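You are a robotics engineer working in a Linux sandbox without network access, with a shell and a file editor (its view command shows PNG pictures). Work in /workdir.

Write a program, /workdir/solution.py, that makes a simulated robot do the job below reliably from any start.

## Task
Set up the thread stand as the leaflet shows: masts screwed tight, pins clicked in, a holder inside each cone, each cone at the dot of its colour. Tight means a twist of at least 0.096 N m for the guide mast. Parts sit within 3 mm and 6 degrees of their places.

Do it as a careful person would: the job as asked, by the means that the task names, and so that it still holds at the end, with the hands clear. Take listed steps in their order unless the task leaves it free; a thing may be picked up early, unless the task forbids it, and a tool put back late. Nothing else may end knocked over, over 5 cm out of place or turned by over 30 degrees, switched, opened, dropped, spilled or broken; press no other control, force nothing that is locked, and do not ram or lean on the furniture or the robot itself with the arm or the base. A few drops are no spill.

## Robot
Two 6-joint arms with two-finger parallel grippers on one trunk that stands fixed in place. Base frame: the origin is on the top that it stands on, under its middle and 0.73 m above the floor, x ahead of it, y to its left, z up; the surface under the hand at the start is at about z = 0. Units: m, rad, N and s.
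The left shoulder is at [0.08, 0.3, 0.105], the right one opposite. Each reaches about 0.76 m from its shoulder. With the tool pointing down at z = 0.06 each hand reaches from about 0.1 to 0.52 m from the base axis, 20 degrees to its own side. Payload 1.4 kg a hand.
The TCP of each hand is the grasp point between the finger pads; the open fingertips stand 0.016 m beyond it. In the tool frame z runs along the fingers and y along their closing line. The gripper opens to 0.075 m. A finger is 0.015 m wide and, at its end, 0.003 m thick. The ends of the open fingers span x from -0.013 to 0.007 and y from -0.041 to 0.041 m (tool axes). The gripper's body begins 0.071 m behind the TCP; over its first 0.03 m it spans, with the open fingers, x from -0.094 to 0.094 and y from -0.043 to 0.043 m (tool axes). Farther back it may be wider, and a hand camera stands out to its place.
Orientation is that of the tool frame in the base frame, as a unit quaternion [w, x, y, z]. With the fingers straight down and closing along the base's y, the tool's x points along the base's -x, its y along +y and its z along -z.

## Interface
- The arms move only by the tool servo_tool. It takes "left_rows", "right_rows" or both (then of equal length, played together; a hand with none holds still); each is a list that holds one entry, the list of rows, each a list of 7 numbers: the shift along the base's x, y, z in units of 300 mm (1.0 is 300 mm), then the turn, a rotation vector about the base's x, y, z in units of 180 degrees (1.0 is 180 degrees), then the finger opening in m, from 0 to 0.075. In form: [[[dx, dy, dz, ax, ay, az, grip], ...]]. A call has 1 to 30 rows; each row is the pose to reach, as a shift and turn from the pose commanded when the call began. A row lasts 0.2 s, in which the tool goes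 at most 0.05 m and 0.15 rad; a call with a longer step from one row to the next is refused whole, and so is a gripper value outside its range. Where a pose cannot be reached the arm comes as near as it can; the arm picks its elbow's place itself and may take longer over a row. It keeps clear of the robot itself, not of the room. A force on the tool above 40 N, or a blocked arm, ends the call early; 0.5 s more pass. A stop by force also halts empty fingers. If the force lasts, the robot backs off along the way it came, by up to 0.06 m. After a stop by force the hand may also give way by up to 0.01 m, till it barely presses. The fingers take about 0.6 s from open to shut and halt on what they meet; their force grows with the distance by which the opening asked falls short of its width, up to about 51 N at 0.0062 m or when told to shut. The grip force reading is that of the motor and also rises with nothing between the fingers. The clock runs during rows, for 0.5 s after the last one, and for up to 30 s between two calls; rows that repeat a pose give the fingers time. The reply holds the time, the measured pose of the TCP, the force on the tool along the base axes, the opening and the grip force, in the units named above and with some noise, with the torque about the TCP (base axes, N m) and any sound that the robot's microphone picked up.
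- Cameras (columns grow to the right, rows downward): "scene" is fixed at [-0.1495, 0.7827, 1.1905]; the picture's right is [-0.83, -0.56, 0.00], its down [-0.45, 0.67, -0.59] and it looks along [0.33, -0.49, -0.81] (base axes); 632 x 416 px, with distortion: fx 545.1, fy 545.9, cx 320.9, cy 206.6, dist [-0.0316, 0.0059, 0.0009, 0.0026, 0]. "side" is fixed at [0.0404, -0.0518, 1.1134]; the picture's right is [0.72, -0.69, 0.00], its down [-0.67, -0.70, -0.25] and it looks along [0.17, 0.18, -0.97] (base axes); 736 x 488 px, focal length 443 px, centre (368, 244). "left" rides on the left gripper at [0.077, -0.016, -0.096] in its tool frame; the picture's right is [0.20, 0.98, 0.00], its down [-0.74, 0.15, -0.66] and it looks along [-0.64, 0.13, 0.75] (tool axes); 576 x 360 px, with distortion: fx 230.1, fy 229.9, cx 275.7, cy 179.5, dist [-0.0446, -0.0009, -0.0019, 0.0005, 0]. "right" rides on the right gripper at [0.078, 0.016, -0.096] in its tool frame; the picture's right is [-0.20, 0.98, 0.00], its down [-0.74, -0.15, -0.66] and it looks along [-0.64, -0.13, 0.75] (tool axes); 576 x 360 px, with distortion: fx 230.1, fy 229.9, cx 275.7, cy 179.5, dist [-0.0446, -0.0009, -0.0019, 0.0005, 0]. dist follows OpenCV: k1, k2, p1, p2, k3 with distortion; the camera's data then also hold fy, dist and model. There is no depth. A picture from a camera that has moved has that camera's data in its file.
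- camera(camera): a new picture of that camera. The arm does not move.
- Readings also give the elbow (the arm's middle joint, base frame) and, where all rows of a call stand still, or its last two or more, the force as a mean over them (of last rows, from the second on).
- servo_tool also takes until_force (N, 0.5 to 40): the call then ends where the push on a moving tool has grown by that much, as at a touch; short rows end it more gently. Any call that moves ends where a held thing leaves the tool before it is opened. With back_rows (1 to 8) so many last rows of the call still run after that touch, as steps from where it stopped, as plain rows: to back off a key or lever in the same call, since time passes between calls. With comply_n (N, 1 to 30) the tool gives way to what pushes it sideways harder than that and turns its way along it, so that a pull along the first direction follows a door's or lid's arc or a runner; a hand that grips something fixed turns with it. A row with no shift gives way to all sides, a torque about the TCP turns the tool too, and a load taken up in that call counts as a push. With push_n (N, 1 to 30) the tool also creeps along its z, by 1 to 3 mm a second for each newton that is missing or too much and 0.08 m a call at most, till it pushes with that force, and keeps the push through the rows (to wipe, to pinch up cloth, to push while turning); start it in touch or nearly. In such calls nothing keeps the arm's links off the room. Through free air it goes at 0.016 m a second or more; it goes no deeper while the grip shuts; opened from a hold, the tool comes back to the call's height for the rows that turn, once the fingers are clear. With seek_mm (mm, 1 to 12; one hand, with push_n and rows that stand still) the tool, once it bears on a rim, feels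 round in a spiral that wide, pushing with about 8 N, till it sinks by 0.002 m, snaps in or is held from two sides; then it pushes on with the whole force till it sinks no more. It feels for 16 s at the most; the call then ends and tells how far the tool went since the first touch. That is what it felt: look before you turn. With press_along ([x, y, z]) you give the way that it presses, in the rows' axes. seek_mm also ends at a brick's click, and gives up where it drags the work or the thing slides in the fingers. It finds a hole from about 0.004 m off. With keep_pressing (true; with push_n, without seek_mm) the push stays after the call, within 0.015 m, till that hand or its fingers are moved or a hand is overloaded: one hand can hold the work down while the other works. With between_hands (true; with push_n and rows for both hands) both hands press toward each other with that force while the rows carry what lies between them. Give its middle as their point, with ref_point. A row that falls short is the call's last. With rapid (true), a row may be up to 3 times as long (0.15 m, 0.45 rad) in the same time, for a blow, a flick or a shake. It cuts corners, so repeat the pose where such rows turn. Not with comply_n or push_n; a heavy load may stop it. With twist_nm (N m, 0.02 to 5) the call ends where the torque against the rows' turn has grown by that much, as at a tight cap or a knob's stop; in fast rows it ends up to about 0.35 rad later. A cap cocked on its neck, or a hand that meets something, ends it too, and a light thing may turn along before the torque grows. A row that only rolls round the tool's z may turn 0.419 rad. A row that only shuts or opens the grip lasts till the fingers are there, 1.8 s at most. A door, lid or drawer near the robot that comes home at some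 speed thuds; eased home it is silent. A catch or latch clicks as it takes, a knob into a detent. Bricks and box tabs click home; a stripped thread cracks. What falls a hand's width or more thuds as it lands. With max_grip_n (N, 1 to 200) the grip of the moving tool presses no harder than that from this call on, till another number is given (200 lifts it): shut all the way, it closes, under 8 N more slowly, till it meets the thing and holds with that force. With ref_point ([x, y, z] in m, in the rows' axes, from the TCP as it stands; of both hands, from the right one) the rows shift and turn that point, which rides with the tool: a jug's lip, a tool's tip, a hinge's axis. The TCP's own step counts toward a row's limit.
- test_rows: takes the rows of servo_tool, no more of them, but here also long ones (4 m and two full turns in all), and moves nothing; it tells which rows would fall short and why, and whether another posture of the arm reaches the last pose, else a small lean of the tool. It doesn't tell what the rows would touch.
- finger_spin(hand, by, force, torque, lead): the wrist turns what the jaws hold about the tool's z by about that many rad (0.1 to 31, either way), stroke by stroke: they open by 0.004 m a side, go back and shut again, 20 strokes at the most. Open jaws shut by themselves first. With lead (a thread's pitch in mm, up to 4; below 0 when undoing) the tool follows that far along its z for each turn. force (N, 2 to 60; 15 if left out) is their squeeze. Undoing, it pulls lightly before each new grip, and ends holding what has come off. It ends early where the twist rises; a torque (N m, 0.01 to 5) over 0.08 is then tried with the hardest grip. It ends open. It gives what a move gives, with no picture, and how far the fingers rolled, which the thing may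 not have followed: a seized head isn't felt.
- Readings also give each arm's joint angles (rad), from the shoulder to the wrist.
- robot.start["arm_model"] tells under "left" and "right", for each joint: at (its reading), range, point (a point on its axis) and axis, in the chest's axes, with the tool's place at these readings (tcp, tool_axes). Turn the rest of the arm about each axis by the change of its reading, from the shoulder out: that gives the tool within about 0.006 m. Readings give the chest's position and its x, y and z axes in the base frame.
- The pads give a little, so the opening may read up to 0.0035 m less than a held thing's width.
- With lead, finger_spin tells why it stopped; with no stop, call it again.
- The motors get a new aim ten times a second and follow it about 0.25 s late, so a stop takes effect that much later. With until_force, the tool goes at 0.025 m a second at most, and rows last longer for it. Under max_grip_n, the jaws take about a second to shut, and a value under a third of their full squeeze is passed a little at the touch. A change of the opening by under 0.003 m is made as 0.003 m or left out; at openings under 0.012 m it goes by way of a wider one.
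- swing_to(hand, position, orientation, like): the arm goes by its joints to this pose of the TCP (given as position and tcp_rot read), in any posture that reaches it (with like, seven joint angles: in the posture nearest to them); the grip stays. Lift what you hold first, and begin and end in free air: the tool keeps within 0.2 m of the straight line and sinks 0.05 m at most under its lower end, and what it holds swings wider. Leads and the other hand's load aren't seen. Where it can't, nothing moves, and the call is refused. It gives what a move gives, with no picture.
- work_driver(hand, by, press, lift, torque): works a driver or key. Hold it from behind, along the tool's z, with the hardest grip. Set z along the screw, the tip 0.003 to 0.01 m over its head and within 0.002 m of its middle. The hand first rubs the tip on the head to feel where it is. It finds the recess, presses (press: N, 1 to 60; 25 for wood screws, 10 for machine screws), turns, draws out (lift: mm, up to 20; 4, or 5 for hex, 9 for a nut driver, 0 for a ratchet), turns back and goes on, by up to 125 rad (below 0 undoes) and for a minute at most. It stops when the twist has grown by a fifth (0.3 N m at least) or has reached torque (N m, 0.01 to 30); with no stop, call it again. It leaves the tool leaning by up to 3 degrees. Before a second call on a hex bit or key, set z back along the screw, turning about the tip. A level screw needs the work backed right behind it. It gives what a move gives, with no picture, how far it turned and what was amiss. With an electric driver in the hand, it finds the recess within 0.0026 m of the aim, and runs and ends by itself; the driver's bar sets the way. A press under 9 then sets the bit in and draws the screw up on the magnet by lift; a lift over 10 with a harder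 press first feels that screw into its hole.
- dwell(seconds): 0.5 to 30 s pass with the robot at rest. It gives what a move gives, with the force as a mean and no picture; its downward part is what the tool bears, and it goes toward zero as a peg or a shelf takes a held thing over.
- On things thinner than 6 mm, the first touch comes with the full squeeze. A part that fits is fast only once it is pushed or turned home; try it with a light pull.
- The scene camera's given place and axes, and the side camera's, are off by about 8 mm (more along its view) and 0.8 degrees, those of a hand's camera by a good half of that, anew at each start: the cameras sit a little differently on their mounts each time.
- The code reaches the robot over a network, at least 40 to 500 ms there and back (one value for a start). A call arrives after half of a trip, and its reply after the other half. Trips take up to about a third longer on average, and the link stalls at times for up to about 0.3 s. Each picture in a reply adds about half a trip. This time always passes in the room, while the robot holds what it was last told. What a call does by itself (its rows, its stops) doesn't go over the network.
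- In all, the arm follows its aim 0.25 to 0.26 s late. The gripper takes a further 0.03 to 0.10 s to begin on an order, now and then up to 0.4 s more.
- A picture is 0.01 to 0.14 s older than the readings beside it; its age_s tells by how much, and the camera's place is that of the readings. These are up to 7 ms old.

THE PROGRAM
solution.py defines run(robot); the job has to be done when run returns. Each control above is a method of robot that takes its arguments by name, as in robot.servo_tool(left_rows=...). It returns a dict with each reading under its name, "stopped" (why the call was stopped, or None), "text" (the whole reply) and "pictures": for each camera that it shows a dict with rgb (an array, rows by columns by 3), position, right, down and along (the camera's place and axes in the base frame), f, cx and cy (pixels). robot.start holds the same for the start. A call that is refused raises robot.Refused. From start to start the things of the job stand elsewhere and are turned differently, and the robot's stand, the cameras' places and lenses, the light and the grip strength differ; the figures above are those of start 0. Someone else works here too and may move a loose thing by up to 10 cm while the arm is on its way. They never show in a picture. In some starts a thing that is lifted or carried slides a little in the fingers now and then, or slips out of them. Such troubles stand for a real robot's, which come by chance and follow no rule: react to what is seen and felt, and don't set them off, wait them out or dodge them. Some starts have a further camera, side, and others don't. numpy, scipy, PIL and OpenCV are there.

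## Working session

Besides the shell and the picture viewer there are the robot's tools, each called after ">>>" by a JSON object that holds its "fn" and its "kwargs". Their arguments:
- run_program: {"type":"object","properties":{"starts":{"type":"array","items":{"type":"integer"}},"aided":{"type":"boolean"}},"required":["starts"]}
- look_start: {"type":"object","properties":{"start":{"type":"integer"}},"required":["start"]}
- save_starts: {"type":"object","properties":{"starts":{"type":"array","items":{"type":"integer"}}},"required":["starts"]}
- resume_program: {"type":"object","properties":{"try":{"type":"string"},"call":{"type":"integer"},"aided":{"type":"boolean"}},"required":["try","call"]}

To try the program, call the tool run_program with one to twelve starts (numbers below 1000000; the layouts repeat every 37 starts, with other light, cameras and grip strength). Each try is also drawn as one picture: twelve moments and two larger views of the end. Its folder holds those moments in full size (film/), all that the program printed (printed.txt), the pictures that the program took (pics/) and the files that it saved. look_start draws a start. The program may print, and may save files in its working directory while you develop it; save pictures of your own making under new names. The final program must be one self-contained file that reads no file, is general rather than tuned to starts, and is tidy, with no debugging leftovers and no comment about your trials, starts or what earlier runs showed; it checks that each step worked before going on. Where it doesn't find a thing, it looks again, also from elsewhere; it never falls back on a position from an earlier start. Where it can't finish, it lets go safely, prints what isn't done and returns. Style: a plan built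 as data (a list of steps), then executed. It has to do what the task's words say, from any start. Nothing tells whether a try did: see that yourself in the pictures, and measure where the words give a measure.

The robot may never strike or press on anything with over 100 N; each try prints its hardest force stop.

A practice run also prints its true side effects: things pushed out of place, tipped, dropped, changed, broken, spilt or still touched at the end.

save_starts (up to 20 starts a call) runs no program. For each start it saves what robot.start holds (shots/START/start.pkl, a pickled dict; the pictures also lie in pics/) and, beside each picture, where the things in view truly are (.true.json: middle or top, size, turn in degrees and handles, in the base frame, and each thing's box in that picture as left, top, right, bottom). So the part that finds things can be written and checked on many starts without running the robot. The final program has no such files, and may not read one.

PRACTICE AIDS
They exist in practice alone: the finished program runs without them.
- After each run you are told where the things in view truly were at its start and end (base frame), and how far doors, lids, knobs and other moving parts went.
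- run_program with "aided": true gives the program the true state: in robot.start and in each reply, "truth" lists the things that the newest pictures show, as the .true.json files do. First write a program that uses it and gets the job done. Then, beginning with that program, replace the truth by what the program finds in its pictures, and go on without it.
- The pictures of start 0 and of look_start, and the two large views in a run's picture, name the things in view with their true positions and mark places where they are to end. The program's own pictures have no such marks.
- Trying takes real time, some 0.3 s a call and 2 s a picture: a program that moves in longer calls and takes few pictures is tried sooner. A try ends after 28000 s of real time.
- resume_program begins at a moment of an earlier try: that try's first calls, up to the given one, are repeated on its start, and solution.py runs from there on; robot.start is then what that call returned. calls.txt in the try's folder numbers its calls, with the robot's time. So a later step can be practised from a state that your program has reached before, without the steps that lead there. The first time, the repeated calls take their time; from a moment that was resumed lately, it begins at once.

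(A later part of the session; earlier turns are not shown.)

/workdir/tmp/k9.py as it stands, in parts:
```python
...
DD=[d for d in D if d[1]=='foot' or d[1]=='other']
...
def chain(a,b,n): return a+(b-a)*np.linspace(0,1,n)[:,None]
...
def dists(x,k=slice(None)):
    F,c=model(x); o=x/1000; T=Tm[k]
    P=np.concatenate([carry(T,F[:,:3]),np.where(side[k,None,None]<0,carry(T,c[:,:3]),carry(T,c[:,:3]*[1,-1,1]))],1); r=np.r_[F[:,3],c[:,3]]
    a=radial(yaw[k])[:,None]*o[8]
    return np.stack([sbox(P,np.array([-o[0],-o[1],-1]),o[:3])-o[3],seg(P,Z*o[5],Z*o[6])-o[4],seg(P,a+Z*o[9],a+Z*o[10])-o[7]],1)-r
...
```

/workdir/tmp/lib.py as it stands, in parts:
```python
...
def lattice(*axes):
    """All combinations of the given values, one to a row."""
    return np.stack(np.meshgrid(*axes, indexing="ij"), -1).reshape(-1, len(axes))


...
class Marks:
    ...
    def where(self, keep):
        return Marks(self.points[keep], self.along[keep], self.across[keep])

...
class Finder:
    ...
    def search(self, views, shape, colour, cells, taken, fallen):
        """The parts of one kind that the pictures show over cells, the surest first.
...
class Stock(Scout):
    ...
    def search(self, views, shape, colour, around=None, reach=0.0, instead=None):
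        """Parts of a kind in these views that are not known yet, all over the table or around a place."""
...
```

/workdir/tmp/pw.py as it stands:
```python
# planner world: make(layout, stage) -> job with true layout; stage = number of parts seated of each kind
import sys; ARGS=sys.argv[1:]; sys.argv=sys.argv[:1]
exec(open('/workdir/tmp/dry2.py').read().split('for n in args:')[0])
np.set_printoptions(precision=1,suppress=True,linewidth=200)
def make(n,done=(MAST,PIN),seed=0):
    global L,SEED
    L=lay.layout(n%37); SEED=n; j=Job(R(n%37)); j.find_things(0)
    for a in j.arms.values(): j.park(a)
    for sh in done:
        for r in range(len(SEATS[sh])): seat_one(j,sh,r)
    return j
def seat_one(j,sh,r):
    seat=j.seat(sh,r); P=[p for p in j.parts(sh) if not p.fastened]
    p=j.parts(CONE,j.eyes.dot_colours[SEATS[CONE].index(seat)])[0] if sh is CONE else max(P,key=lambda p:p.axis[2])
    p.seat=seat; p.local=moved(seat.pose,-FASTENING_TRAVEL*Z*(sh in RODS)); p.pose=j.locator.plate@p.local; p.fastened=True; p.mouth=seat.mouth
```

```bash
cd /workdir; cat src/i_look.py src/j_stock.py; cat tmp/mc.py
```

```text
# ---------------------------------------------------------------- getting about and looking

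FOLDED, PARKED = np.array([[0, -0.55, 1.95, 1.2, 0, 0], [0, -0.1, 1.7, 1.4, 0, 0]])
TALLEST, TALLEST_LOOSE = 0.18, 0.11
KEPT_VIEWS = 30


class Scout:
    """Takes the arms from place to place, and their cameras to where they see what is wanted."""

    def __init__(self, robot):
        self.robot = robot
        self.eyes = Eyes(robot.start)
        self.locator = self.eyes.locator
        self.arms = {hand: Arm(robot, hand, self.eyes) for hand in HANDS}
        self.world = World(self.locator, self.arms)
        self.chance = np.random.default_rng(0)
        self.views, self.errand = [], None
        self.lid = TALLEST

    def room(self, arm):
        held = arm.held
        return Room(arm, self.world.obstacles(arm.hand, (held,)), arm.stance.opening, held and held.shape, arm.in_hand, self.lid)

    def withdraw(self, arm):
        """Take the hand out from among the parts: by the way, or up to the level, that was noted for that."""
        arm.anchor()
        way, level, arm.way_out, arm.clear_level = arm.way_out, arm.clear_level, None, None
        if way is not None:
            arm.glide(arm.tool @ way, 0.01)
        elif level is not None and level > arm.tool[2, 3] + 2 * MM:
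            arm.glide(moved(arm.tool, Z * (level - arm.tool[2, 3])), 0.01)
        arm.check_hold()

    def travel(self, arm, joints, alone=True):
        """Take an arm to a posture; alone: the other arm gets out of the way first."""
        for other in self.arms.values():
            if alone and other is not arm:
                self.park(other)
        self.withdraw(arm)
        self.errand = (arm, joints) if alone else self.errand
        reply = arm.follow(eased(self.room(arm).route(arm.joints, joints)), rest=1, free=True)
        arm.check_hold()
        if reply["stopped"] or abs(arm.joints - joints).max() > 0.12:
            raise Trouble(f"the {arm.hand} arm did not get through")

    def park(self, arm):
        if abs(arm.joints - arm.rest).max() > 0.15:
            self.travel(arm, arm.rest, alone=False)

    def choose_rest(self, arm):
        """Turn the arm outward as far as there is room, its elbow out of the other arm's way."""
        yaws = np.outer(np.linspace(1.4, 0, 8) * HANDS[arm.hand], np.eye(6)[0])
        postures = np.r_[PARKED + yaws[:4], FOLDED + yaws]
        gaps = Room(arm, self.world.obstacles(arm.hand), OPEN).clearance(postures)
        arm.rest = postures[np.argmax(np.minimum(gaps, 0.03))]

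    def look(self, arm):
        view = View(self.robot.camera(camera=arm.hand)["pictures"][arm.hand])
        arm.note(view.pose @ inverse(self.locator.mounts[arm.hand]))
        held = [carry(arm.in_hand, hull) for hull in arm.held.shape.hulls()] if arm.held else []
        spheres = rod_beads(self.world.rods(arm.hand, (arm.held,)))
        if self.eyes.take_in(view, arm.hand, arm.stance, spheres, held):
            self.views = self.views[-KEPT_VIEWS:] + [view]
            if self.world.mat_known:
                self.world.note_leaflet(view)
        for part in self.world.parts:
            if part.seat:
                part.pose = self.locator.plate @ part.local
        return view

    def sight(self, arm, cameras, targets, distance):
        """How well each camera sees each target, a target being points that all have to show."""
        lens = self.eyes.lens(arm.hand, arm.stance.opening)
        points = targets.reshape(-1, 3)
        local = carry(inverse(cameras), points)
        away = length(local)
        steep = (cameras[:, None, 2, 3] - points[:, 2]) / away
        quality = lens.sees(local) * np.clip(2.5 - 1.5 * away / distance, 0, 1) * np.clip(4 * steep - 1.2, 0, 1)
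        return quality.reshape(len(cameras), *targets.shape[:2]).min(2)

    def vantage(self, arm, targets, weights, distance, earlier):
        """The posture that shows most of the targets, away from earlier views, and its worth."""
        count, chance, mount = 8000, self.chance, self.locator.mount(arm.hand)
        middles = targets.mean(1)[chance.choice(len(targets), count, p=weights / weights.sum())]
        away = middles - arm_root(arm.hand)
        yaw, lean, roll = chance.uniform([-1.6, -0.5, -2], [1.6, 1.1, 2], (count, 3)).T
        tools = turn(2, np.arctan2(away[:, 1], away[:, 0]) + yaw) @ turn(1, -lean) @ turn(2, roll) @ turn(1, np.pi)
        rays = unit(chance.uniform([-0.7, -0.55, 1], [0.7, 0.05, 1], (count, 3))) * chance.uniform(0.7, 1.15, (count, 1))
        tools = moved(tools, middles - carry(tools, carry(mount, rays * distance)[:, None])[:, 0])
        postures = arm.solve(tools)
        usable = np.flatnonzero(arm.room(postures) > 0.06)[:900]
        postures, cameras = postures[usable], tools[usable] @ mount
        worth = self.sight(arm, cameras, targets, distance) @ weights
        for view in earlier:
            worth *= 1 - 0.9 * np.exp(-(length(cameras[:, :3, 3] - view.eye) / (0.45 * distance)) ** 2)
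        worth /= 1 + 0.6 * length((postures - arm.joints) * JOINT_SWEEP)
        room = Room(arm, self.world.obstacles(arm.hand, parked=True), arm.stance.opening, lid=self.lid)
        order = np.argsort(-worth)
        for first in range(0, len(order), 48):
            batch = order[first:first + 48]
            for best in batch[(room.gaps(postures[batch]) > [0.02, 0]).all(1)][:1]:
                return postures[best], worth[best]
        return None, 0

    def tour(self, arms, targets, weights, distance, most, fading=0.3, earlier=()):
        """Yield views of the targets; what has been seen counts less for the next one."""
        weights, views = np.array(weights, float), list(earlier)
        for _ in range(most):
            offers = {arm: self.vantage(arm, targets, weights, distance, views) for arm in arms}
            arm = max(offers, key=lambda arm: offers[arm][1])
            if not offers[arm][1]:
                return
            try:
                self.travel(arm, offers[arm][0])
            except Trouble:
                continue
            views.append(self.look(arm))
            weights *= 1 - (1 - fading) * self.sight(arm, views[-1].pose[None], targets, distance)[0]
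            yield views[-1]

    def raise_hands(self):
        for arm in [arm for arm in self.arms.values() if arm.rest is not FOLDED]:
            arm.anchor()
            start = forward(arm.hand, arm.rest)[:3, 3]
            inward = unit((arm_root(arm.hand) - start) * [1, 1, 0])
            arm.glide(leaning_tool(arm.hand, start + 0.06 * inward + 0.08 * Z, 0.35), 0.02)
            arm.rest = FOLDED

    def get_bearings(self):
        """Find the plate and the mat with both hands, and learn how the arms err."""
        for arm in self.arms.values():
            places = lattice(np.arange(0.16, 0.37, 0.04), span(0.3, 0.04), [PLATE_TOP])
            rows = places[:, None] + DOTS[::2, 1:2] * Y * 1.15
            if self.eyes.whites:
                rows = carry(self.locator.plate, DOTS)[:, None]
            for _ in self.tour([arm], rows, np.ones(len(rows)), 0.45, 16):
                if arm.hand in self.eyes.whites:
                    break
            else:
                raise Trouble(f"the {arm.hand} hand's camera does not find the base plate")
            spots = carry(self.locator.plate, lattice(span(0.06, 0.06), span(0.18, 0.045), [0]))[:, None]
            list(self.tour([arm], spots, np.ones(len(spots)), 0.32, 4, fading=0.6))
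        if self.locator.mat is None:
            raise Trouble("the mat is not found")


# ---------------------------------------------------------------- keeping track of the parts

SURE = 0.55
TABLE_LOW, TABLE_HIGH = np.array([-0.42, -0.64]), np.array([0.37, 0.57])


class Stock(Scout):
    """Finds the parts, and finds them again when they have been moved or have slipped."""

    def __init__(self, robot):
        super().__init__(robot)
        self.finder = Finder(self.world, self.chance)
        self.lost_at, self.given_up = None, []

    def parts(self, shape, colour=None):
        return [part for part in self.world.parts if part.shape is shape and colour in (None, part.colour)]

    def lacking(self):
        kit = [(BAR, None, 1), (RACK, WOOD, 1), *((CONE, colour, 1) for colour in self.eyes.dot_colours),
               (HOLDER, None, 5), (MAST, None, 2), (PIN, None, 5)]
        counts = [count - len(self.parts(*kind)) - self.given_up.count(kind) for *kind, count in kit]
        return [(shape, colour, count) for (shape, colour, _), count in zip(kit, counts) if count > 0]

    def table_cells(self, pitch):
        axes = (np.arange(low, high, pitch) for low, high in zip(TABLE_LOW, TABLE_HIGH))
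        return carry(self.locator.mat, lattice(*axes, [-MAT_TOP]))

    def explore(self, count):
        """Look at those places on the table that the pictures so far show least.

        What is lacking is expected near where it was lost, or else near others of its kind.
        """
        locator, cells = self.locator, self.table_cells(0.04) + 0.02 * Z
        cells = cells[self.world.obstacles(None, self.world.parts, parked=True).distance(cells + 0.02 * Z) > 0]
        if self.lost_at is None:
            weights = np.exp(-length(np.maximum(abs(carry(inverse(locator.mat), cells)[:, :2]) - MAT_HALF, 0)) / 0.2)
            weights *= ~within(locator.plate, PLATE_HALF, cells)
            kin = [part.middle for shape, _, _ in self.lacking() for part in self.parts(shape)] if self.world.parts else []
            if kin:
                weights *= 0.1 + np.exp(-length(cells[:, None] - kin).min(1) / 0.15)
        else:
            weights = np.exp(-length((cells - self.lost_at)[:, :2]) / 0.08)
        for view in self.views:
            weights *= 1 - 0.8 * view.sees(cells) * np.clip((0.5 - length(cells - view.eye)) / 0.15, 0, 1)
        list(self.tour(self.arms.values(), cells[:, None], weights + 1e-9, 0.32, count))

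    def survey(self):
        self.explore(4)
        self.locator.centre_mat(self.views)
        self.explore(4)
        self.locator.centre_mat(self.views)
        self.world.mat_known = True
        for view in self.views:
            self.world.note_leaflet(view)
        self.take_stock()
        self.lid = TALLEST_LOOSE
        for arm in self.arms.values():
            self.choose_rest(arm)

    def search(self, views, shape, colour, around=None, reach=0.0, instead=None):
        """Parts of a kind in these views that are not known yet, all over the table or around a place."""
        pitch = {CONE: 8, BAR: 5, RACK: 6}.get(shape, 4) * MM / (2 if 0 < reach < 0.05 else 1)
        if around is None:
            cells = self.table_cells(pitch)
            if shape not in (CONE, HOLDER) and self.lost_at is None:
                cells = cells[within(self.locator.mat, MAT_HALF, cells) & ~within(self.locator.plate, PLATE_HALF, cells)]
        else:
            cells = around * [1, 1, 0] + lattice(span(reach, pitch), span(reach, pitch), [0])
        room = self.world.obstacles(None, (instead,), parked=True)
        cells = cells[room.distance(cells + Z * (self.locator.floor(cells)[:, None] + 6 * MM)) > min(7.5 * MM, 0.8 * shape.radius(0))]
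        taken = [part for part in self.world.parts if part is not instead]
        return self.finder.search(views, shape, colour, cells, taken, instead.fallen if instead else self.lost_at is not None)

    def on_seats(self, shape, colour):
        """Parts of a kind that have dropped right into a seat."""
        parts = [Part(shape, seat.now(self.locator), colour, seat.mouth, seat, seat.pose)
                 for seat in SEATS.get(shape, ()) if all(part.seat is not seat for part in self.world.parts)]
        for part in parts:
            part.sureness = self.finder.fit(self.views, part, 3 * MM)
        return [part for part in parts if part.sureness > 0.45]

    def add(self, part):
        self.world.parts.append(part)
        part.origin, part.fallen = Place(part.pose), self.lost_at is not None
        part.trusted = part.sureness >= SURE and not part.fallen
        for view in self.views:
            view.hide_behind(rod_beads(part.rods()))
        if part.shape is MAST and part.upright and not part.seat:
            part.mouth = 16 * MM
            self.world.fittings.append([*part.foot, *(part.foot + Z * part.mouth), 5 * MM, 5 * MM])
        if part.shape is BAR and self.lost_at is None:
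            self.world.fittings += [[*carry(part.pose, [x, -0.014, -0.008]), *carry(part.pose, [x, 0.014, -0.008]), 0.009, 0.009]
                                    for x in (-0.1, 0.1)]
        if part.shape is RACK:
            for hole in carry(part.pose, RACK_HOLES):
                self.add(Part(PIN, frame(hole), mouth=RACK.height, sureness=SURE))

    def lose(self, part):
        """Strike a part from the list. If it had been there, the pictures so far show it where it no longer is."""
        self.world.parts.remove(part)
        if part.trusted:
            self.views, self.lost_at = [], part.middle

    def take_stock(self, rounds=7):
        """Look until every part is known for sure, or has to be given up."""
        for wider in range(rounds):
            for shape, colour, _ in self.lacking():
                count = sum(count for *kind, count in self.lacking() if kind == [shape, colour])
                if count and self.views and (shape is not PIN or self.lost_at is not None):
                    found = self.search(self.views, shape, colour, self.lost_at if shape in RODS else None, 0.14 + 0.05 * wider)
                    found += self.on_seats(shape, colour) if self.lost_at is not None else []
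                    for part in sorted(found, key=lambda part: -part.sureness)[:count]:
                        self.add(part)
            for part in [part for part in self.world.parts if not part.trusted or not part.sureness]:
                self.inspect(part, self.arms.values())
            if not self.lacking():
                return
            self.explore(3)
        self.given_up += [[shape, colour] for shape, colour, count in self.lacking() for _ in range(count)]

    def inspect(self, part, arms):
        """Find a part anew from near by. Gives the views; none, if it isn't there and has been struck off."""
        points = rod_beads(part.rods())[:, :3]
        targets = (points[[0, len(points) // 2, -1], None] + circle(4) * part.shape.radius(0)).reshape(1, -1, 3)
        views = []
        for view in self.tour(arms, targets, [1], self.lid + 0.11 + 0.3 * length(points[0] - points[-1]), 4):
            views.append(view)
            plain = len(views) > 1 or part.shape in (CONE, HOLDER) and not part.fallen
            if plain and self.refind(part, views) and (len(views) > 1 or part.axis[2] > 0.99):
                part.sureness, part.trusted = 1, True
                return views
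        if not views and part.trusted:
            part.sureness = SURE
            raise Trouble(f"no camera gets a view of the {part.shape.name}")
        self.lose(part)
        return []

    def refind(self, part, views):
        if part.mouth or part.shape in (BAR, RACK):
            trial = copy.copy(part)
            found = [trial] if self.finder.fit(views, trial, 3 * MM) > 0.36 else []
        else:
            found = self.search(views, part.shape, part.colour, part.middle, 0.024, part)
            found = [other for other in found if other.sureness > 0.42]
        if found:
            part.pose, part.local, part.propped = found[0].pose, found[0].local, found[0].propped
        return bool(found)

    def look(self, arm):
        """Take a picture, and put in doubt what it should show but doesn't."""
        view = super().look(arm)
        for part in self.world.parts:
            covered = part.shape is HOLDER and any(length(cone.foot - part.foot) < 0.02 for cone in self.parts(CONE))
            if part.shape in (CONE, HOLDER, BAR) and not covered and part is not arm.held and length(part.middle - view.eye) < 0.33:
                good, in_sight, whole = support([view], part.signs, part.colour, part.pose[None], 3)[:, 0]
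                if in_sight > max(40, 0.6 * whole) and good < 0.15 * in_sight:
                    part.sureness = 0
        return view


# feasibility of odd parts under real arm errors: mc.py layouts...
exec(open('/workdir/tmp/pw.py').read())
import pickle
E=pickle.load(open('/workdir/tmp/errs.pkl','rb'))
for n in map(int,ARGS):
    j=make(n); lo=j.locator; out=[]
    odd=[p for p in j.parts(HOLDER)+j.parts(CONE) if p.foot[2]<.006 or not p.upright or p.axis[2]<.99]
    for p in odd:
        r=''
        for k,e in enumerate(E):
            for key,v in e.items(): lo.state[lo.at[key]]=v
            if p.lying and p.shape is HOLDER: p.pose=j.finder.laid(HOLDER,p.middle[None],np.pi if n==9 else k*.7)[0]
            elif p.lying: p.pose=j.finder.laid(CONE,p.middle[None],{30:1.6,15:1.9}.get(n,k*.7))[0]
            P=j.planner; h=HANDLING[p.shape]; u=fits_round('left',p.shape,h.grips,h.opening)
            c=min(P.costs(P.room(a,p),p.shape,Place(p.pose,0),h.grips[u],99).min() for a in j.arms.values())
            if np.isfinite(c): r+='.'; continue
            try: P.fetching(p); r+='f'
            except Trouble: r+='X'
        if r.strip('.'): out.append(f'{p.shape.name[0]}{(p.middle[:2]*1000).round()} {r}')
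    print(n,*out,flush=True)
```

```bash
cd /workdir/tmp; cat > k10.py <<'E'
from k9 import *
def obb(p,n=(7,3,11)):
    g=lattice(*[np.linspace(-1,1,k) for k in n]); g=g[(abs(g)==1).sum(1)>=2]
    return p[:3]+(g*p[3:6])@Rotation.from_rotvec(p[6:9]*10).as_matrix().T
def capsule(p,n=10): return chain(p[:3],p[3:6],n),np.full(n,p[6])
o0=[34,99,54,0,44,32,80,41,20,101,141]
def make(kind):
    if kind=='obb':
        f0=[-10,46,-10,20,9,28,0,0,0, -42,54,-55,50,16,14,0,0,0, 80,16,-108,16,21,21,0,70,0]
        def model(x):
            F=np.r_[obb(x[:9]),obb(x[9:18],(11,3,3))]; F=np.r_[F,F*[1,-1,1]]; c=obb(x[18:27],(4,4,4))
            return np.c_[F,np.zeros(len(F))],np.c_[c,np.zeros(len(c))]
    else:
        f0=[0,44,10,-5,50,-50,8, -8,44,10,-70,52,-55,8, -8,52,-58,-80,52,-58,16, 86,0,-108,86,30,-108,18]
        def model(x):
            F=np.concatenate([np.c_[capsule(x[k:k+7])] for k in(0,7,14)]); return np.r_[F,F*[1,-1,1,1]],np.c_[capsule(x[21:28],5)]
    return np.r_[o0,f0].astype(float),model
import k9
for kind in sys.argv[1:]:
    x0,m=make(kind); k9.model=lambda x:m(x[11:]/1000); k9.x0=x0; k=np.arange(len(DD))
    def res(x): 
        g=k9.dists(x,k).min((1,2))*1000
        return np.r_[np.where(blk[k],g,np.minimum(g,0)),.08*(x-x0)]
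    x=least_squares(res,x0,loss='soft_l1',f_scale=1.,max_nfev=40).x
    print(kind,dict(zip(names,x[:11].round(1).tolist()))); print(x[11:].reshape(-1,9 if kind=='obb' else 7))
    G=k9.dists(x); g=G.min((1,2))*1000; print('blocked',np.percentile(g[blk],[0,2,10,25,50,75,90,98,100]),'clear',np.percentile(g[~blk],[0,2,10,25]))
    c=G.min(2).argmin(1)
    for i in range(3): print(i,(blk&(c==i)).sum(),np.percentile(g[blk&(c==i)],[2,10,25,50,75,90,98]))
E
(python k10.py obb > o1.txt 2>&1 &); timeout 500 python k10.py cap; sleep 100; cat o1.txt
```

```text
cap {'bx': 3.8, 'by': 71.8, 'bh': 46.9, 'br': 29.5, 'cr': 39.8, 'cz0': 32.2, 'cz1': 80.0, 'c2r': 33.1, 'c2x': 26.4, 'c2z0': 102.5, 'c2z1': 140.5}
[[   4.1   40.7    0.2    4.4   57.4  -51.6   10.5]
 [  -4.7   39.8   14.8  -67.1   56.4  -46.3    8.1]
 [   3.    58.2  -68.3 -100.2   61.1  -66.2   11.9]
 [  57.6   10.1 -114.3   83.9   19.7 -104.2   20.5]]
blocked [-10.   -6.1  -2.8  -1.1   0.1   1.8   3.9   8.3  12.3] clear [-15.   -6.8  -1.3   0.3]
0 288 [-7.4 -3.  -1.2  0.2  2.3  4.5  8.2]
obb {'bx': 33.3, 'by': 100.8, 'bh': 69.5, 'br': -7.8, 'cr': 35.8, 'cz0': 32.8, 'cz1': 80.0, 'c2r': 38.9, 'c2x': 15.0, 'c2z0': 104.6, 'c2z1': 138.2}
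[[ -8.7  44.  -22.8  27.2  11.9  30.7  13.  -11.6   6.8]
 [-40.   61.5 -61.3  53.5  12.9  15.5   8.1  -7.1  -5. ]
 [ 86.3  16.6 -99.    8.7  14.5  19.  -48.   47.7  36.5]]
blocked [-11.5  -5.7  -3.1  -1.5   0.2   2.5   4.5   8.5  13.4] clear [-11.5  -5.9  -3.1  -0.6]
0 284 [-6.7 -3.2 -1.4  0.5  3.2  5.2  8.4]
1 3 [ 2.   3.1  5.2  8.6 11.  12.4 13.2]
2 314 [-5.1 -3.  -1.5  0.   1.8  3.7  7.2]Traceback (most recent call last):
  File "/workdir/tmp/k10.py", line 28, in <module>
    for i in range(3): print(i,(blk&(c==i)).sum(),np.percentile(g[blk&(c==i)],[2,10,25,50,75,90,98]))
                                                  ~~~~~~~~~~~~~^^^^^^^^^^^^^^^^^^^^^^^^^^^^^^^^^^^^^
    return _quantile_unchecked(
        a, q, axis, out, overwrite_input, method, keepdims, weights)
    return _ureduce(a,
                    func=_quantile_ureduce_func,
    ...<5 lines>...
                    overwrite_input=overwrite_input,
                    method=method)
    r = func(a, **kwargs)
    result = _quantile(arr,
                       quantiles=q,
    ...<2 lines>...
                       out=out,
                       weights=wgt)
    slices_having_nans = np.isnan(arr[-1, ...])
                                  ~~~^^^^^^^^^
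IndexError: index -1 is out of bounds for axis 0 with size 0
```

```bash
cd /workdir/tmp; cat > a_.py <<'E'
from k6 import *
c=collections.Counter(); n=0
for h,kind,Q,g,t in out:
    m=re.search(r"\(row (\d+): the arm would meet the robot's body; short by ([\d.]+) m and ([\d.]+)",t)
    if m and int(m[1])>10:
        c[m[2],m[3]]+=1
        rows=[int(x) for x in re.search(r"short: row ([\d, ]+)",t)[1].replace(',',' ').split()]
        if rows!=list(range(rows[0],31)): n+=1; n<8 and print(t[:150])
print(sorted(c.items()),n)
E
python a_.py
```

```text
[(('0.003', '0.0'), 254), (('0.004', '0.0'), 389), (('0.005', '0.0'), 92)] 0
```

```bash
cd /workdir; sed -n '/^def best_pose/,/^class Finder/p' src/e_parts.py; sed -n '/    def fit(/,/^$/p' src/e_parts.py; cat tmp/trace.py tmp/dev.py; cat tmp/pw.py; cat tmp/par.sh; grep -ln "best_pose" tmp/*.py
```

```text
def best_pose(views, signs, colour, moves, spreads, chance, firmness=2):
    """Fit a part to pictures. moves(steps) gives poses for steps that are about spreads in size.

    Gives the pose and its merit. firmness: what it costs to go beyond the spreads.
    """
    middle, cover = np.zeros(len(spreads)), np.eye(len(spreads))
    widest = 1.5 if signs[0].finish == "shiny" else 3
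    for blur in (3, 2.2, 1.5, 1.2, 1.1, 1.0):
        steps = np.r_[[middle], chance.multivariate_normal(middle, cover, 60 * len(spreads))]
        good, in_sight, _ = support(views, signs, colour, moves(steps * spreads), min(blur, widest), blur < 1.5)
        merit = good - 0.25 * in_sight - firmness * np.log1p(steps ** 2).sum(1)
        best = steps[np.argsort(-merit)[:6 * len(spreads)]]
        middle, cover = best.mean(0), 1.5 * np.cov(best.T) + 0.1 * cover
    return moves(middle[None] * spreads)[0], merit.max()


class Finder:
    def fit(self, views, part, reach):
        """Bring the pose of a resting part into line with the pictures; gives how well they bear it out."""
        shape, start, middle = part.shape, part.pose, part.middle
        astride = np.ptp(self.ground(carry(start, np.concatenate(shape.hulls()) * [1.15, 1.15, 1]))) > 0
        swing, standing = 3 * reach / shape.height, False
        if part.propped or part.lying and astride:
            spreads = [reach, reach, reach, swing, swing, swing]
        elif shape in (BAR, RACK):
            spreads = [reach, reach, reach * (shape is BAR), 0, 0, 4 * reach]
        elif part.seat:
            spreads = [0, 0, reach * (shape not in RODS), 0.04, 0.04, 0]
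        elif part.mouth or part.lying:
            spreads = [reach, reach, 0, 0, 0, swing * part.lying]
        else:
            spreads, standing = [reach, reach, 0, *[0.25 * astride * (shape not in RODS)] * 2, 0], True
        spreads, pivot = np.array(spreads), frame(0 * Z if part.seat else shape.middle)

wrap(Stock,'add',lambda s,p:pstr(p)); wrap(Stock,'lose',lambda s,p:pstr(p))
wrap(Stock,'inspect',lambda s,p,*a:pstr(p),lambda s,r,p,*a:f'{len(r)} {pstr(p)}')
wrap(Stock,'refind',None,lambda s,r,p,*a:f'{r} {pstr(p)}')
wrap(Planner,'first_leg',None,lambda s,r,p,g:f'{r.arm.hand} lean {lean(r.grip)} at {mm(carry(r.grip,PAD))} skew {r.grip[2,1]:.2f} '+(f'to {mm(r.places[0].now(s.locator)[:3,3])} {"goal" if r.places[0] is g else "stop"}' if r.places else 'FETCH'))
wrap(Fitter,'watch',None,lambda s,r,a,p,v:pstr(p))
wrap(Fitter,'pick',lambda s,a,p,*r:a.hand+' '+pstr(p),lambda s,r,a,*x:hstr(a))
wrap(Fitter,'close',None,lambda s,r,a,w,*q:f'w {a.stance.opening*1000:.1f} of {w*1000:.1f}')
wrap(Arm,'settle',None,lambda s,r,*a:f'{r*1000:.1f}')
wrap(Fitter,'regard',lambda s,a,*x:hstr(a),lambda s,r,a,*x:hstr(a))
wrap(Fitter,'put',lambda s,a,p:a.hand,lambda s,p,a,w:f'off {mm(s.offset(a,p))} {tw(p.now(s.locator),a.tool@a.in_hand)[-22:]}')
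wrap(Planner,'place_for',None,lambda s,r,a,w:'wanted' if w and r[0] is w[0] else f'OTHER {mm(r[0].now(s.locator)[:3,3])} ax{np.round(r[0].now(s.locator)[:3,2]*100)}')
wrap(Fitter,'touch_off',None,lambda s,r,a,p:hstr(a))
wrap(Fitter,'click',None,lambda s,r,a:f'foot {mm((a.tool@a.in_hand)[:3,3])}')
wrap(Fitter,'release',lambda s,a,p,*r:f'off {mm(s.offset(a,p))}')
wrap(Fitter,'screw',lambda s,m:'')
wrap(Planner,'screwing',None,lambda s,r,m:f'{r[0].hand} lean {lean(r[1][0])} n {len(r[1])} door {r[2]}')
_follow=Arm.follow
def follow(s,path,*a,**k):
    r=_follow(s,path,*a,**k); who=sys._getframe(1).f_code.co_name; who2=sys._getframe(2).f_code.co_name
    if who in('dab','click') or who2=='lower' and who=='glide': log(f'      {who} foot',mm(carry(inverse(s.locator.plate),(s.tool@s.in_hand)[:3,3])),'aim',mm(carry(inverse(s.locator.plate),(s.tool_at(path[-1])@s.in_hand)[:3,3])),'F',r[s.hand+'_ft_force'],'rot',np.round(twist(s.tool_at(path[-1]),s.tool)[3:]*1000))
    if who=='stroke': log(f'      stroke w{s.stance.opening*1000:.1f} M',np.round(np.array(r[s.hand+'_moment'])*100),'miss',tw(s.tool_at(path[-1]),s.tool))
    return r
Arm.follow=follow
import pickle,time,sys,resource
np.set_printoptions(precision=1,suppress=True,linewidth=200)
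rad=np.radians
import builtins
def log(*a):
    with open('log.txt','a') as f: builtins.print(*a,file=f)
NV=[0]
_look=Scout.look
def look(s,arm):
    t=time.process_time(); d=s.locator.doubt(arm.hand,arm.stance); n=len(s.views); v=_look(s,arm); lo=s.locator
    pickle.dump(dict(raw=v.raw.astype(np.uint8),depth=v.depth.astype(np.float16),focal=v.focal,centre=v.centre,dist=v.dist,pose=v.pose,tool=v.pose@inverse(lo.mount(arm.hand)),hand=arm.hand,plate=lo.plate,mat=lo.mat,white=s.eyes.whites.get(arm.hand),opening=arm.stance.opening,t=arm.reply['t'],ok=v in s.views,dots=s.eyes.dot_colours,stance=dict(arm.stance.__dict__),parts=[(p.shape.name,p.pose,p.colour) for p in s.world.parts],held=arm.held and (arm.held.shape.name,arm.in_hand,arm.held.colour)),open(f'v{NV[0]:03d}.pkl','wb'))
    log(f'  v{NV[0]} {arm.hand[0]} t{arm.reply["t"]:.0f} eye',np.round(v.eye*1000).astype(int),f'doubt {d*1000:.0f}>{lo.doubt(arm.hand,arm.stance)*1000:.1f} plate {v.plate_met}/{v.plate_seen} mat {v.mat_met}/{v.mat_seen}','' if v in s.views else 'UNPOSED'); NV[0]+=1
    try: truths(s,arm)
    except Exception as e: log('   truth?',repr(e))
    return v
Scout.look=look
TP=[None]
def truths(s,arm):
    T=getattr(RB[0],'truth',None) or []; T=T['things'] if isinstance(T,dict) else T
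    for t in T:
        if t['name']=='thread stand base': TP[0]=level_pose(*t['centre'][:2],rad(t['yaw']+90),PLATE_TOP)
    if TP[0] is None or not arm.held: return
    m=carry(inverse(s.locator.plate),carry(arm.tool@arm.in_hand,arm.held.shape.middle))
    near=[(t['name'].split()[-1],mm(carry(inverse(TP[0]),np.array(t['centre']))),t['tilt']) for t in T if t['name']!='thread stand base']
    log('      truth: held believed',mm(m),*[f'{n}{np.round(c)}t{tl}' for n,c,tl in near if length(c[:2]-mm(m)[:2])<25])
def words(r): return [l for l in r['text'].split('\n') if l and not l.startswith(('t:','left_','right_','chest')) and 'joints allow' not in l and 'stops so far' not in l]
_read=Arm.read
def read(s,r):
    w=words(r) if r is not s.robot.start else 0
    if w or r['stopped']: log('    !',s.hand[0],r['t'],r['stopped'],w)
    return _read(s,r)
Arm.read=read

# ---- tracing and checkpoints
import os,traceback
def mm(v): return np.round(np.asarray(v)*1000,1)
def pstr(p): return f'{p.shape.name}{mm(p.foot)} ax{np.round(p.axis*100)}'+('' if p.colour is None else f' hue{np.degrees(np.angle(p.colour)):.0f}')+f' s{p.sureness:.2f}'
class Counted:
    def __init__(s,robot): s.r=robot; s.n=0; s.start=robot.start; s.Refused=robot.Refused; s.t=0
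    def __getattr__(s,name):
        f=getattr(s.r,name)
        def g(**k):
            s.n+=1; r=f(**k); s.t=r.get('t',s.t); s.truth=r.get('truth'); return r
        return g
IDS={sh.name:sh for sh in(MAST,PIN,HOLDER,CONE,BAR,RACK)}; IDS.update({f'{sh.name}{i}':p for sh in SEATS for i,p in enumerate(SEATS[sh])}); RIDS={id(v):k for k,v in IDS.items()}
def save(job,name,extra):
    class P(pickle.Pickler):
        def persistent_id(s,o):
            if isinstance(o,Counted): return 'robot'
            if isinstance(o,View): return ('view',{k:(v.astype(np.float16) if k=='depth' else v) for k,v in o.__dict__.items() if k in('raw','depth','focal','centre','dist','pose')},o.white)
            if isinstance(o,type) and o.__name__ in CLS: return ('cls',o.__name__)
            return RIDS.get(id(o))
    with open(name,'wb') as f: P(f).dump((job,extra))
CLS=[k for k,v in list(globals().items()) if isinstance(v,type) and v.__module__==View.__module__]
def restore(name,robot):
    class U(pickle.Unpickler):
        def persistent_load(s,k):
            if k=='robot': return robot
            if isinstance(k,tuple) and k[0]=='cls': return globals()[k[1]]
            if isinstance(k,tuple):
                v=View.__new__(View); v.__dict__.update(k[1]); v.depth=v.depth.astype(np.float32); v.white=k[2]; return v
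            return IDS[k]
    return U(open(name,'rb')).load()
RB=[None]
def wrap(cls,name,before=None,after=None):
    f=getattr(cls,name)
    def g(s,*a,**k):
        if before: log(f'  [{RB[0].n} t{RB[0].t:.0f}] {name}',before(s,*a,**k))
        t=time.process_time(); r=f(s,*a,**k)
        if after: log(f'    {name} ->',after(s,r,*a,**k),f'({time.process_time()-t:.1f}s)')
        return r
    setattr(cls,name,g)
def lean(g): return round(float(np.degrees(np.arctan2(-g[2,0],-g[2,2]))))
def tw(a,b):
    d=twist(a,b); return f'{mm(d[:3])} {np.round(np.degrees(d[3:]),1)}'
def hstr(arm): 
    h=arm.in_hand; ax=h[:3,0 if arm.held.shape is BAR else 2]
    return f'foot{mm(h[:3,3])} ax{np.round(ax*100,1)} w{arm.stance.opening*1000:.1f}'
exec(open('/workdir/tmp/trace.py').read())
CFG=eval(open('/workdir/tmp/cfg.txt').read())
def run(robot):
    robot=RB[0]=Counted(robot); first=0; t0=time.time()
    if CFG.get('resume'):
        job,(first,robot.n,NV[0])=restore('/workdir/runs/'+CFG['resume'],robot)
        for a in job.arms.values():
            if 'lag' in a.__dict__: a.lags=np.tile(a.__dict__.pop('lag'),(2,1))*.85; a.lags_seen=np.zeros((2,6))
            for k,v in dict(clear_level=None).items(): a.__dict__.setdefault(k,v)
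        job.finder.world=job.world
    else: job=Job(robot)
    undone=[]
    said=set()
    def pr(*a):
        log('!!!',*a); k=str(a).split(': ')[-1]
        if k not in said and len(said)<8 or a[0]=='undone': said.add(k); builtins.print(f't{robot.t:.0f}',*a)
    globals()['print']=pr
    if CFG.get('exp'):
        exec(open('/workdir/tmp/'+CFG['exp']).read(),globals()); return experiment(job)
    for i,step in list(enumerate(PLAN))[first:CFG.get('last',99)]:
        log(f'== {i} {step.words} call {robot.n} t{robot.t:.0f} real {time.time()-t0:.0f} cpu {time.process_time():.0f} mem {resource.getrusage(0).ru_maxrss//1024}')
        if i and CFG.get('save',1): save(job,f'ck{i:02d}_{robot.n}.pkl',(i,robot.n,NV[0]))
        try: ok=job.carry_out(step)
        except Exception: pr(traceback.format_exc()[-900:]); return
        if not ok:
            undone.append(step.words)
            if CFG.get('halt',1): break
        if i==0:
            for p in job.world.parts: log('   part',pstr(p))
    log(f'== end call {robot.n} t{robot.t:.0f} real {time.time()-t0:.0f}')
    for p in job.world.parts: log('   part',pstr(p))
    pr('undone',undone,'calls',robot.n,'real',round(time.time()-t0))
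# planner world: make(layout, stage) -> job with true layout; stage = number of parts seated of each kind
import sys; ARGS=sys.argv[1:]; sys.argv=sys.argv[:1]
exec(open('/workdir/tmp/dry2.py').read().split('for n in args:')[0])
np.set_printoptions(precision=1,suppress=True,linewidth=200)
def make(n,done=(MAST,PIN),seed=0):
    global L,SEED
    L=lay.layout(n%37); SEED=n; j=Job(R(n%37)); j.find_things(0)
    for a in j.arms.values(): j.park(a)
    for sh in done:
        for r in range(len(SEATS[sh])): seat_one(j,sh,r)
    return j
def seat_one(j,sh,r):
    seat=j.seat(sh,r); P=[p for p in j.parts(sh) if not p.fastened]
    p=j.parts(CONE,j.eyes.dot_colours[SEATS[CONE].index(seat)])[0] if sh is CONE else max(P,key=lambda p:p.axis[2])
    p.seat=seat; p.local=moved(seat.pose,-FASTENING_TRAVEL*Z*(sh in RODS)); p.pose=j.locator.plate@p.local; p.fastened=True; p.mouth=seat.mouth
#!/bin/bash
export OMP_NUM_THREADS=1 OPENBLAS_NUM_THREADS=1
A=(); B=(); i=0; for n in "$@"; do if ((i++%2)); then A+=($n); else B+=($n); fi; done
python3 /workdir/tmp/dry2.py ${A[@]} > /tmp/d0.txt 2>&1 & python3 /workdir/tmp/dry2.py ${B[@]} > /tmp/d1.txt 2>&1; wait; cat /tmp/d0.txt /tmp/d1.txt | python3 /workdir/tmp/short.py
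tmp/b2.py
tmp/lib.py
tmp/lib_old.py
```

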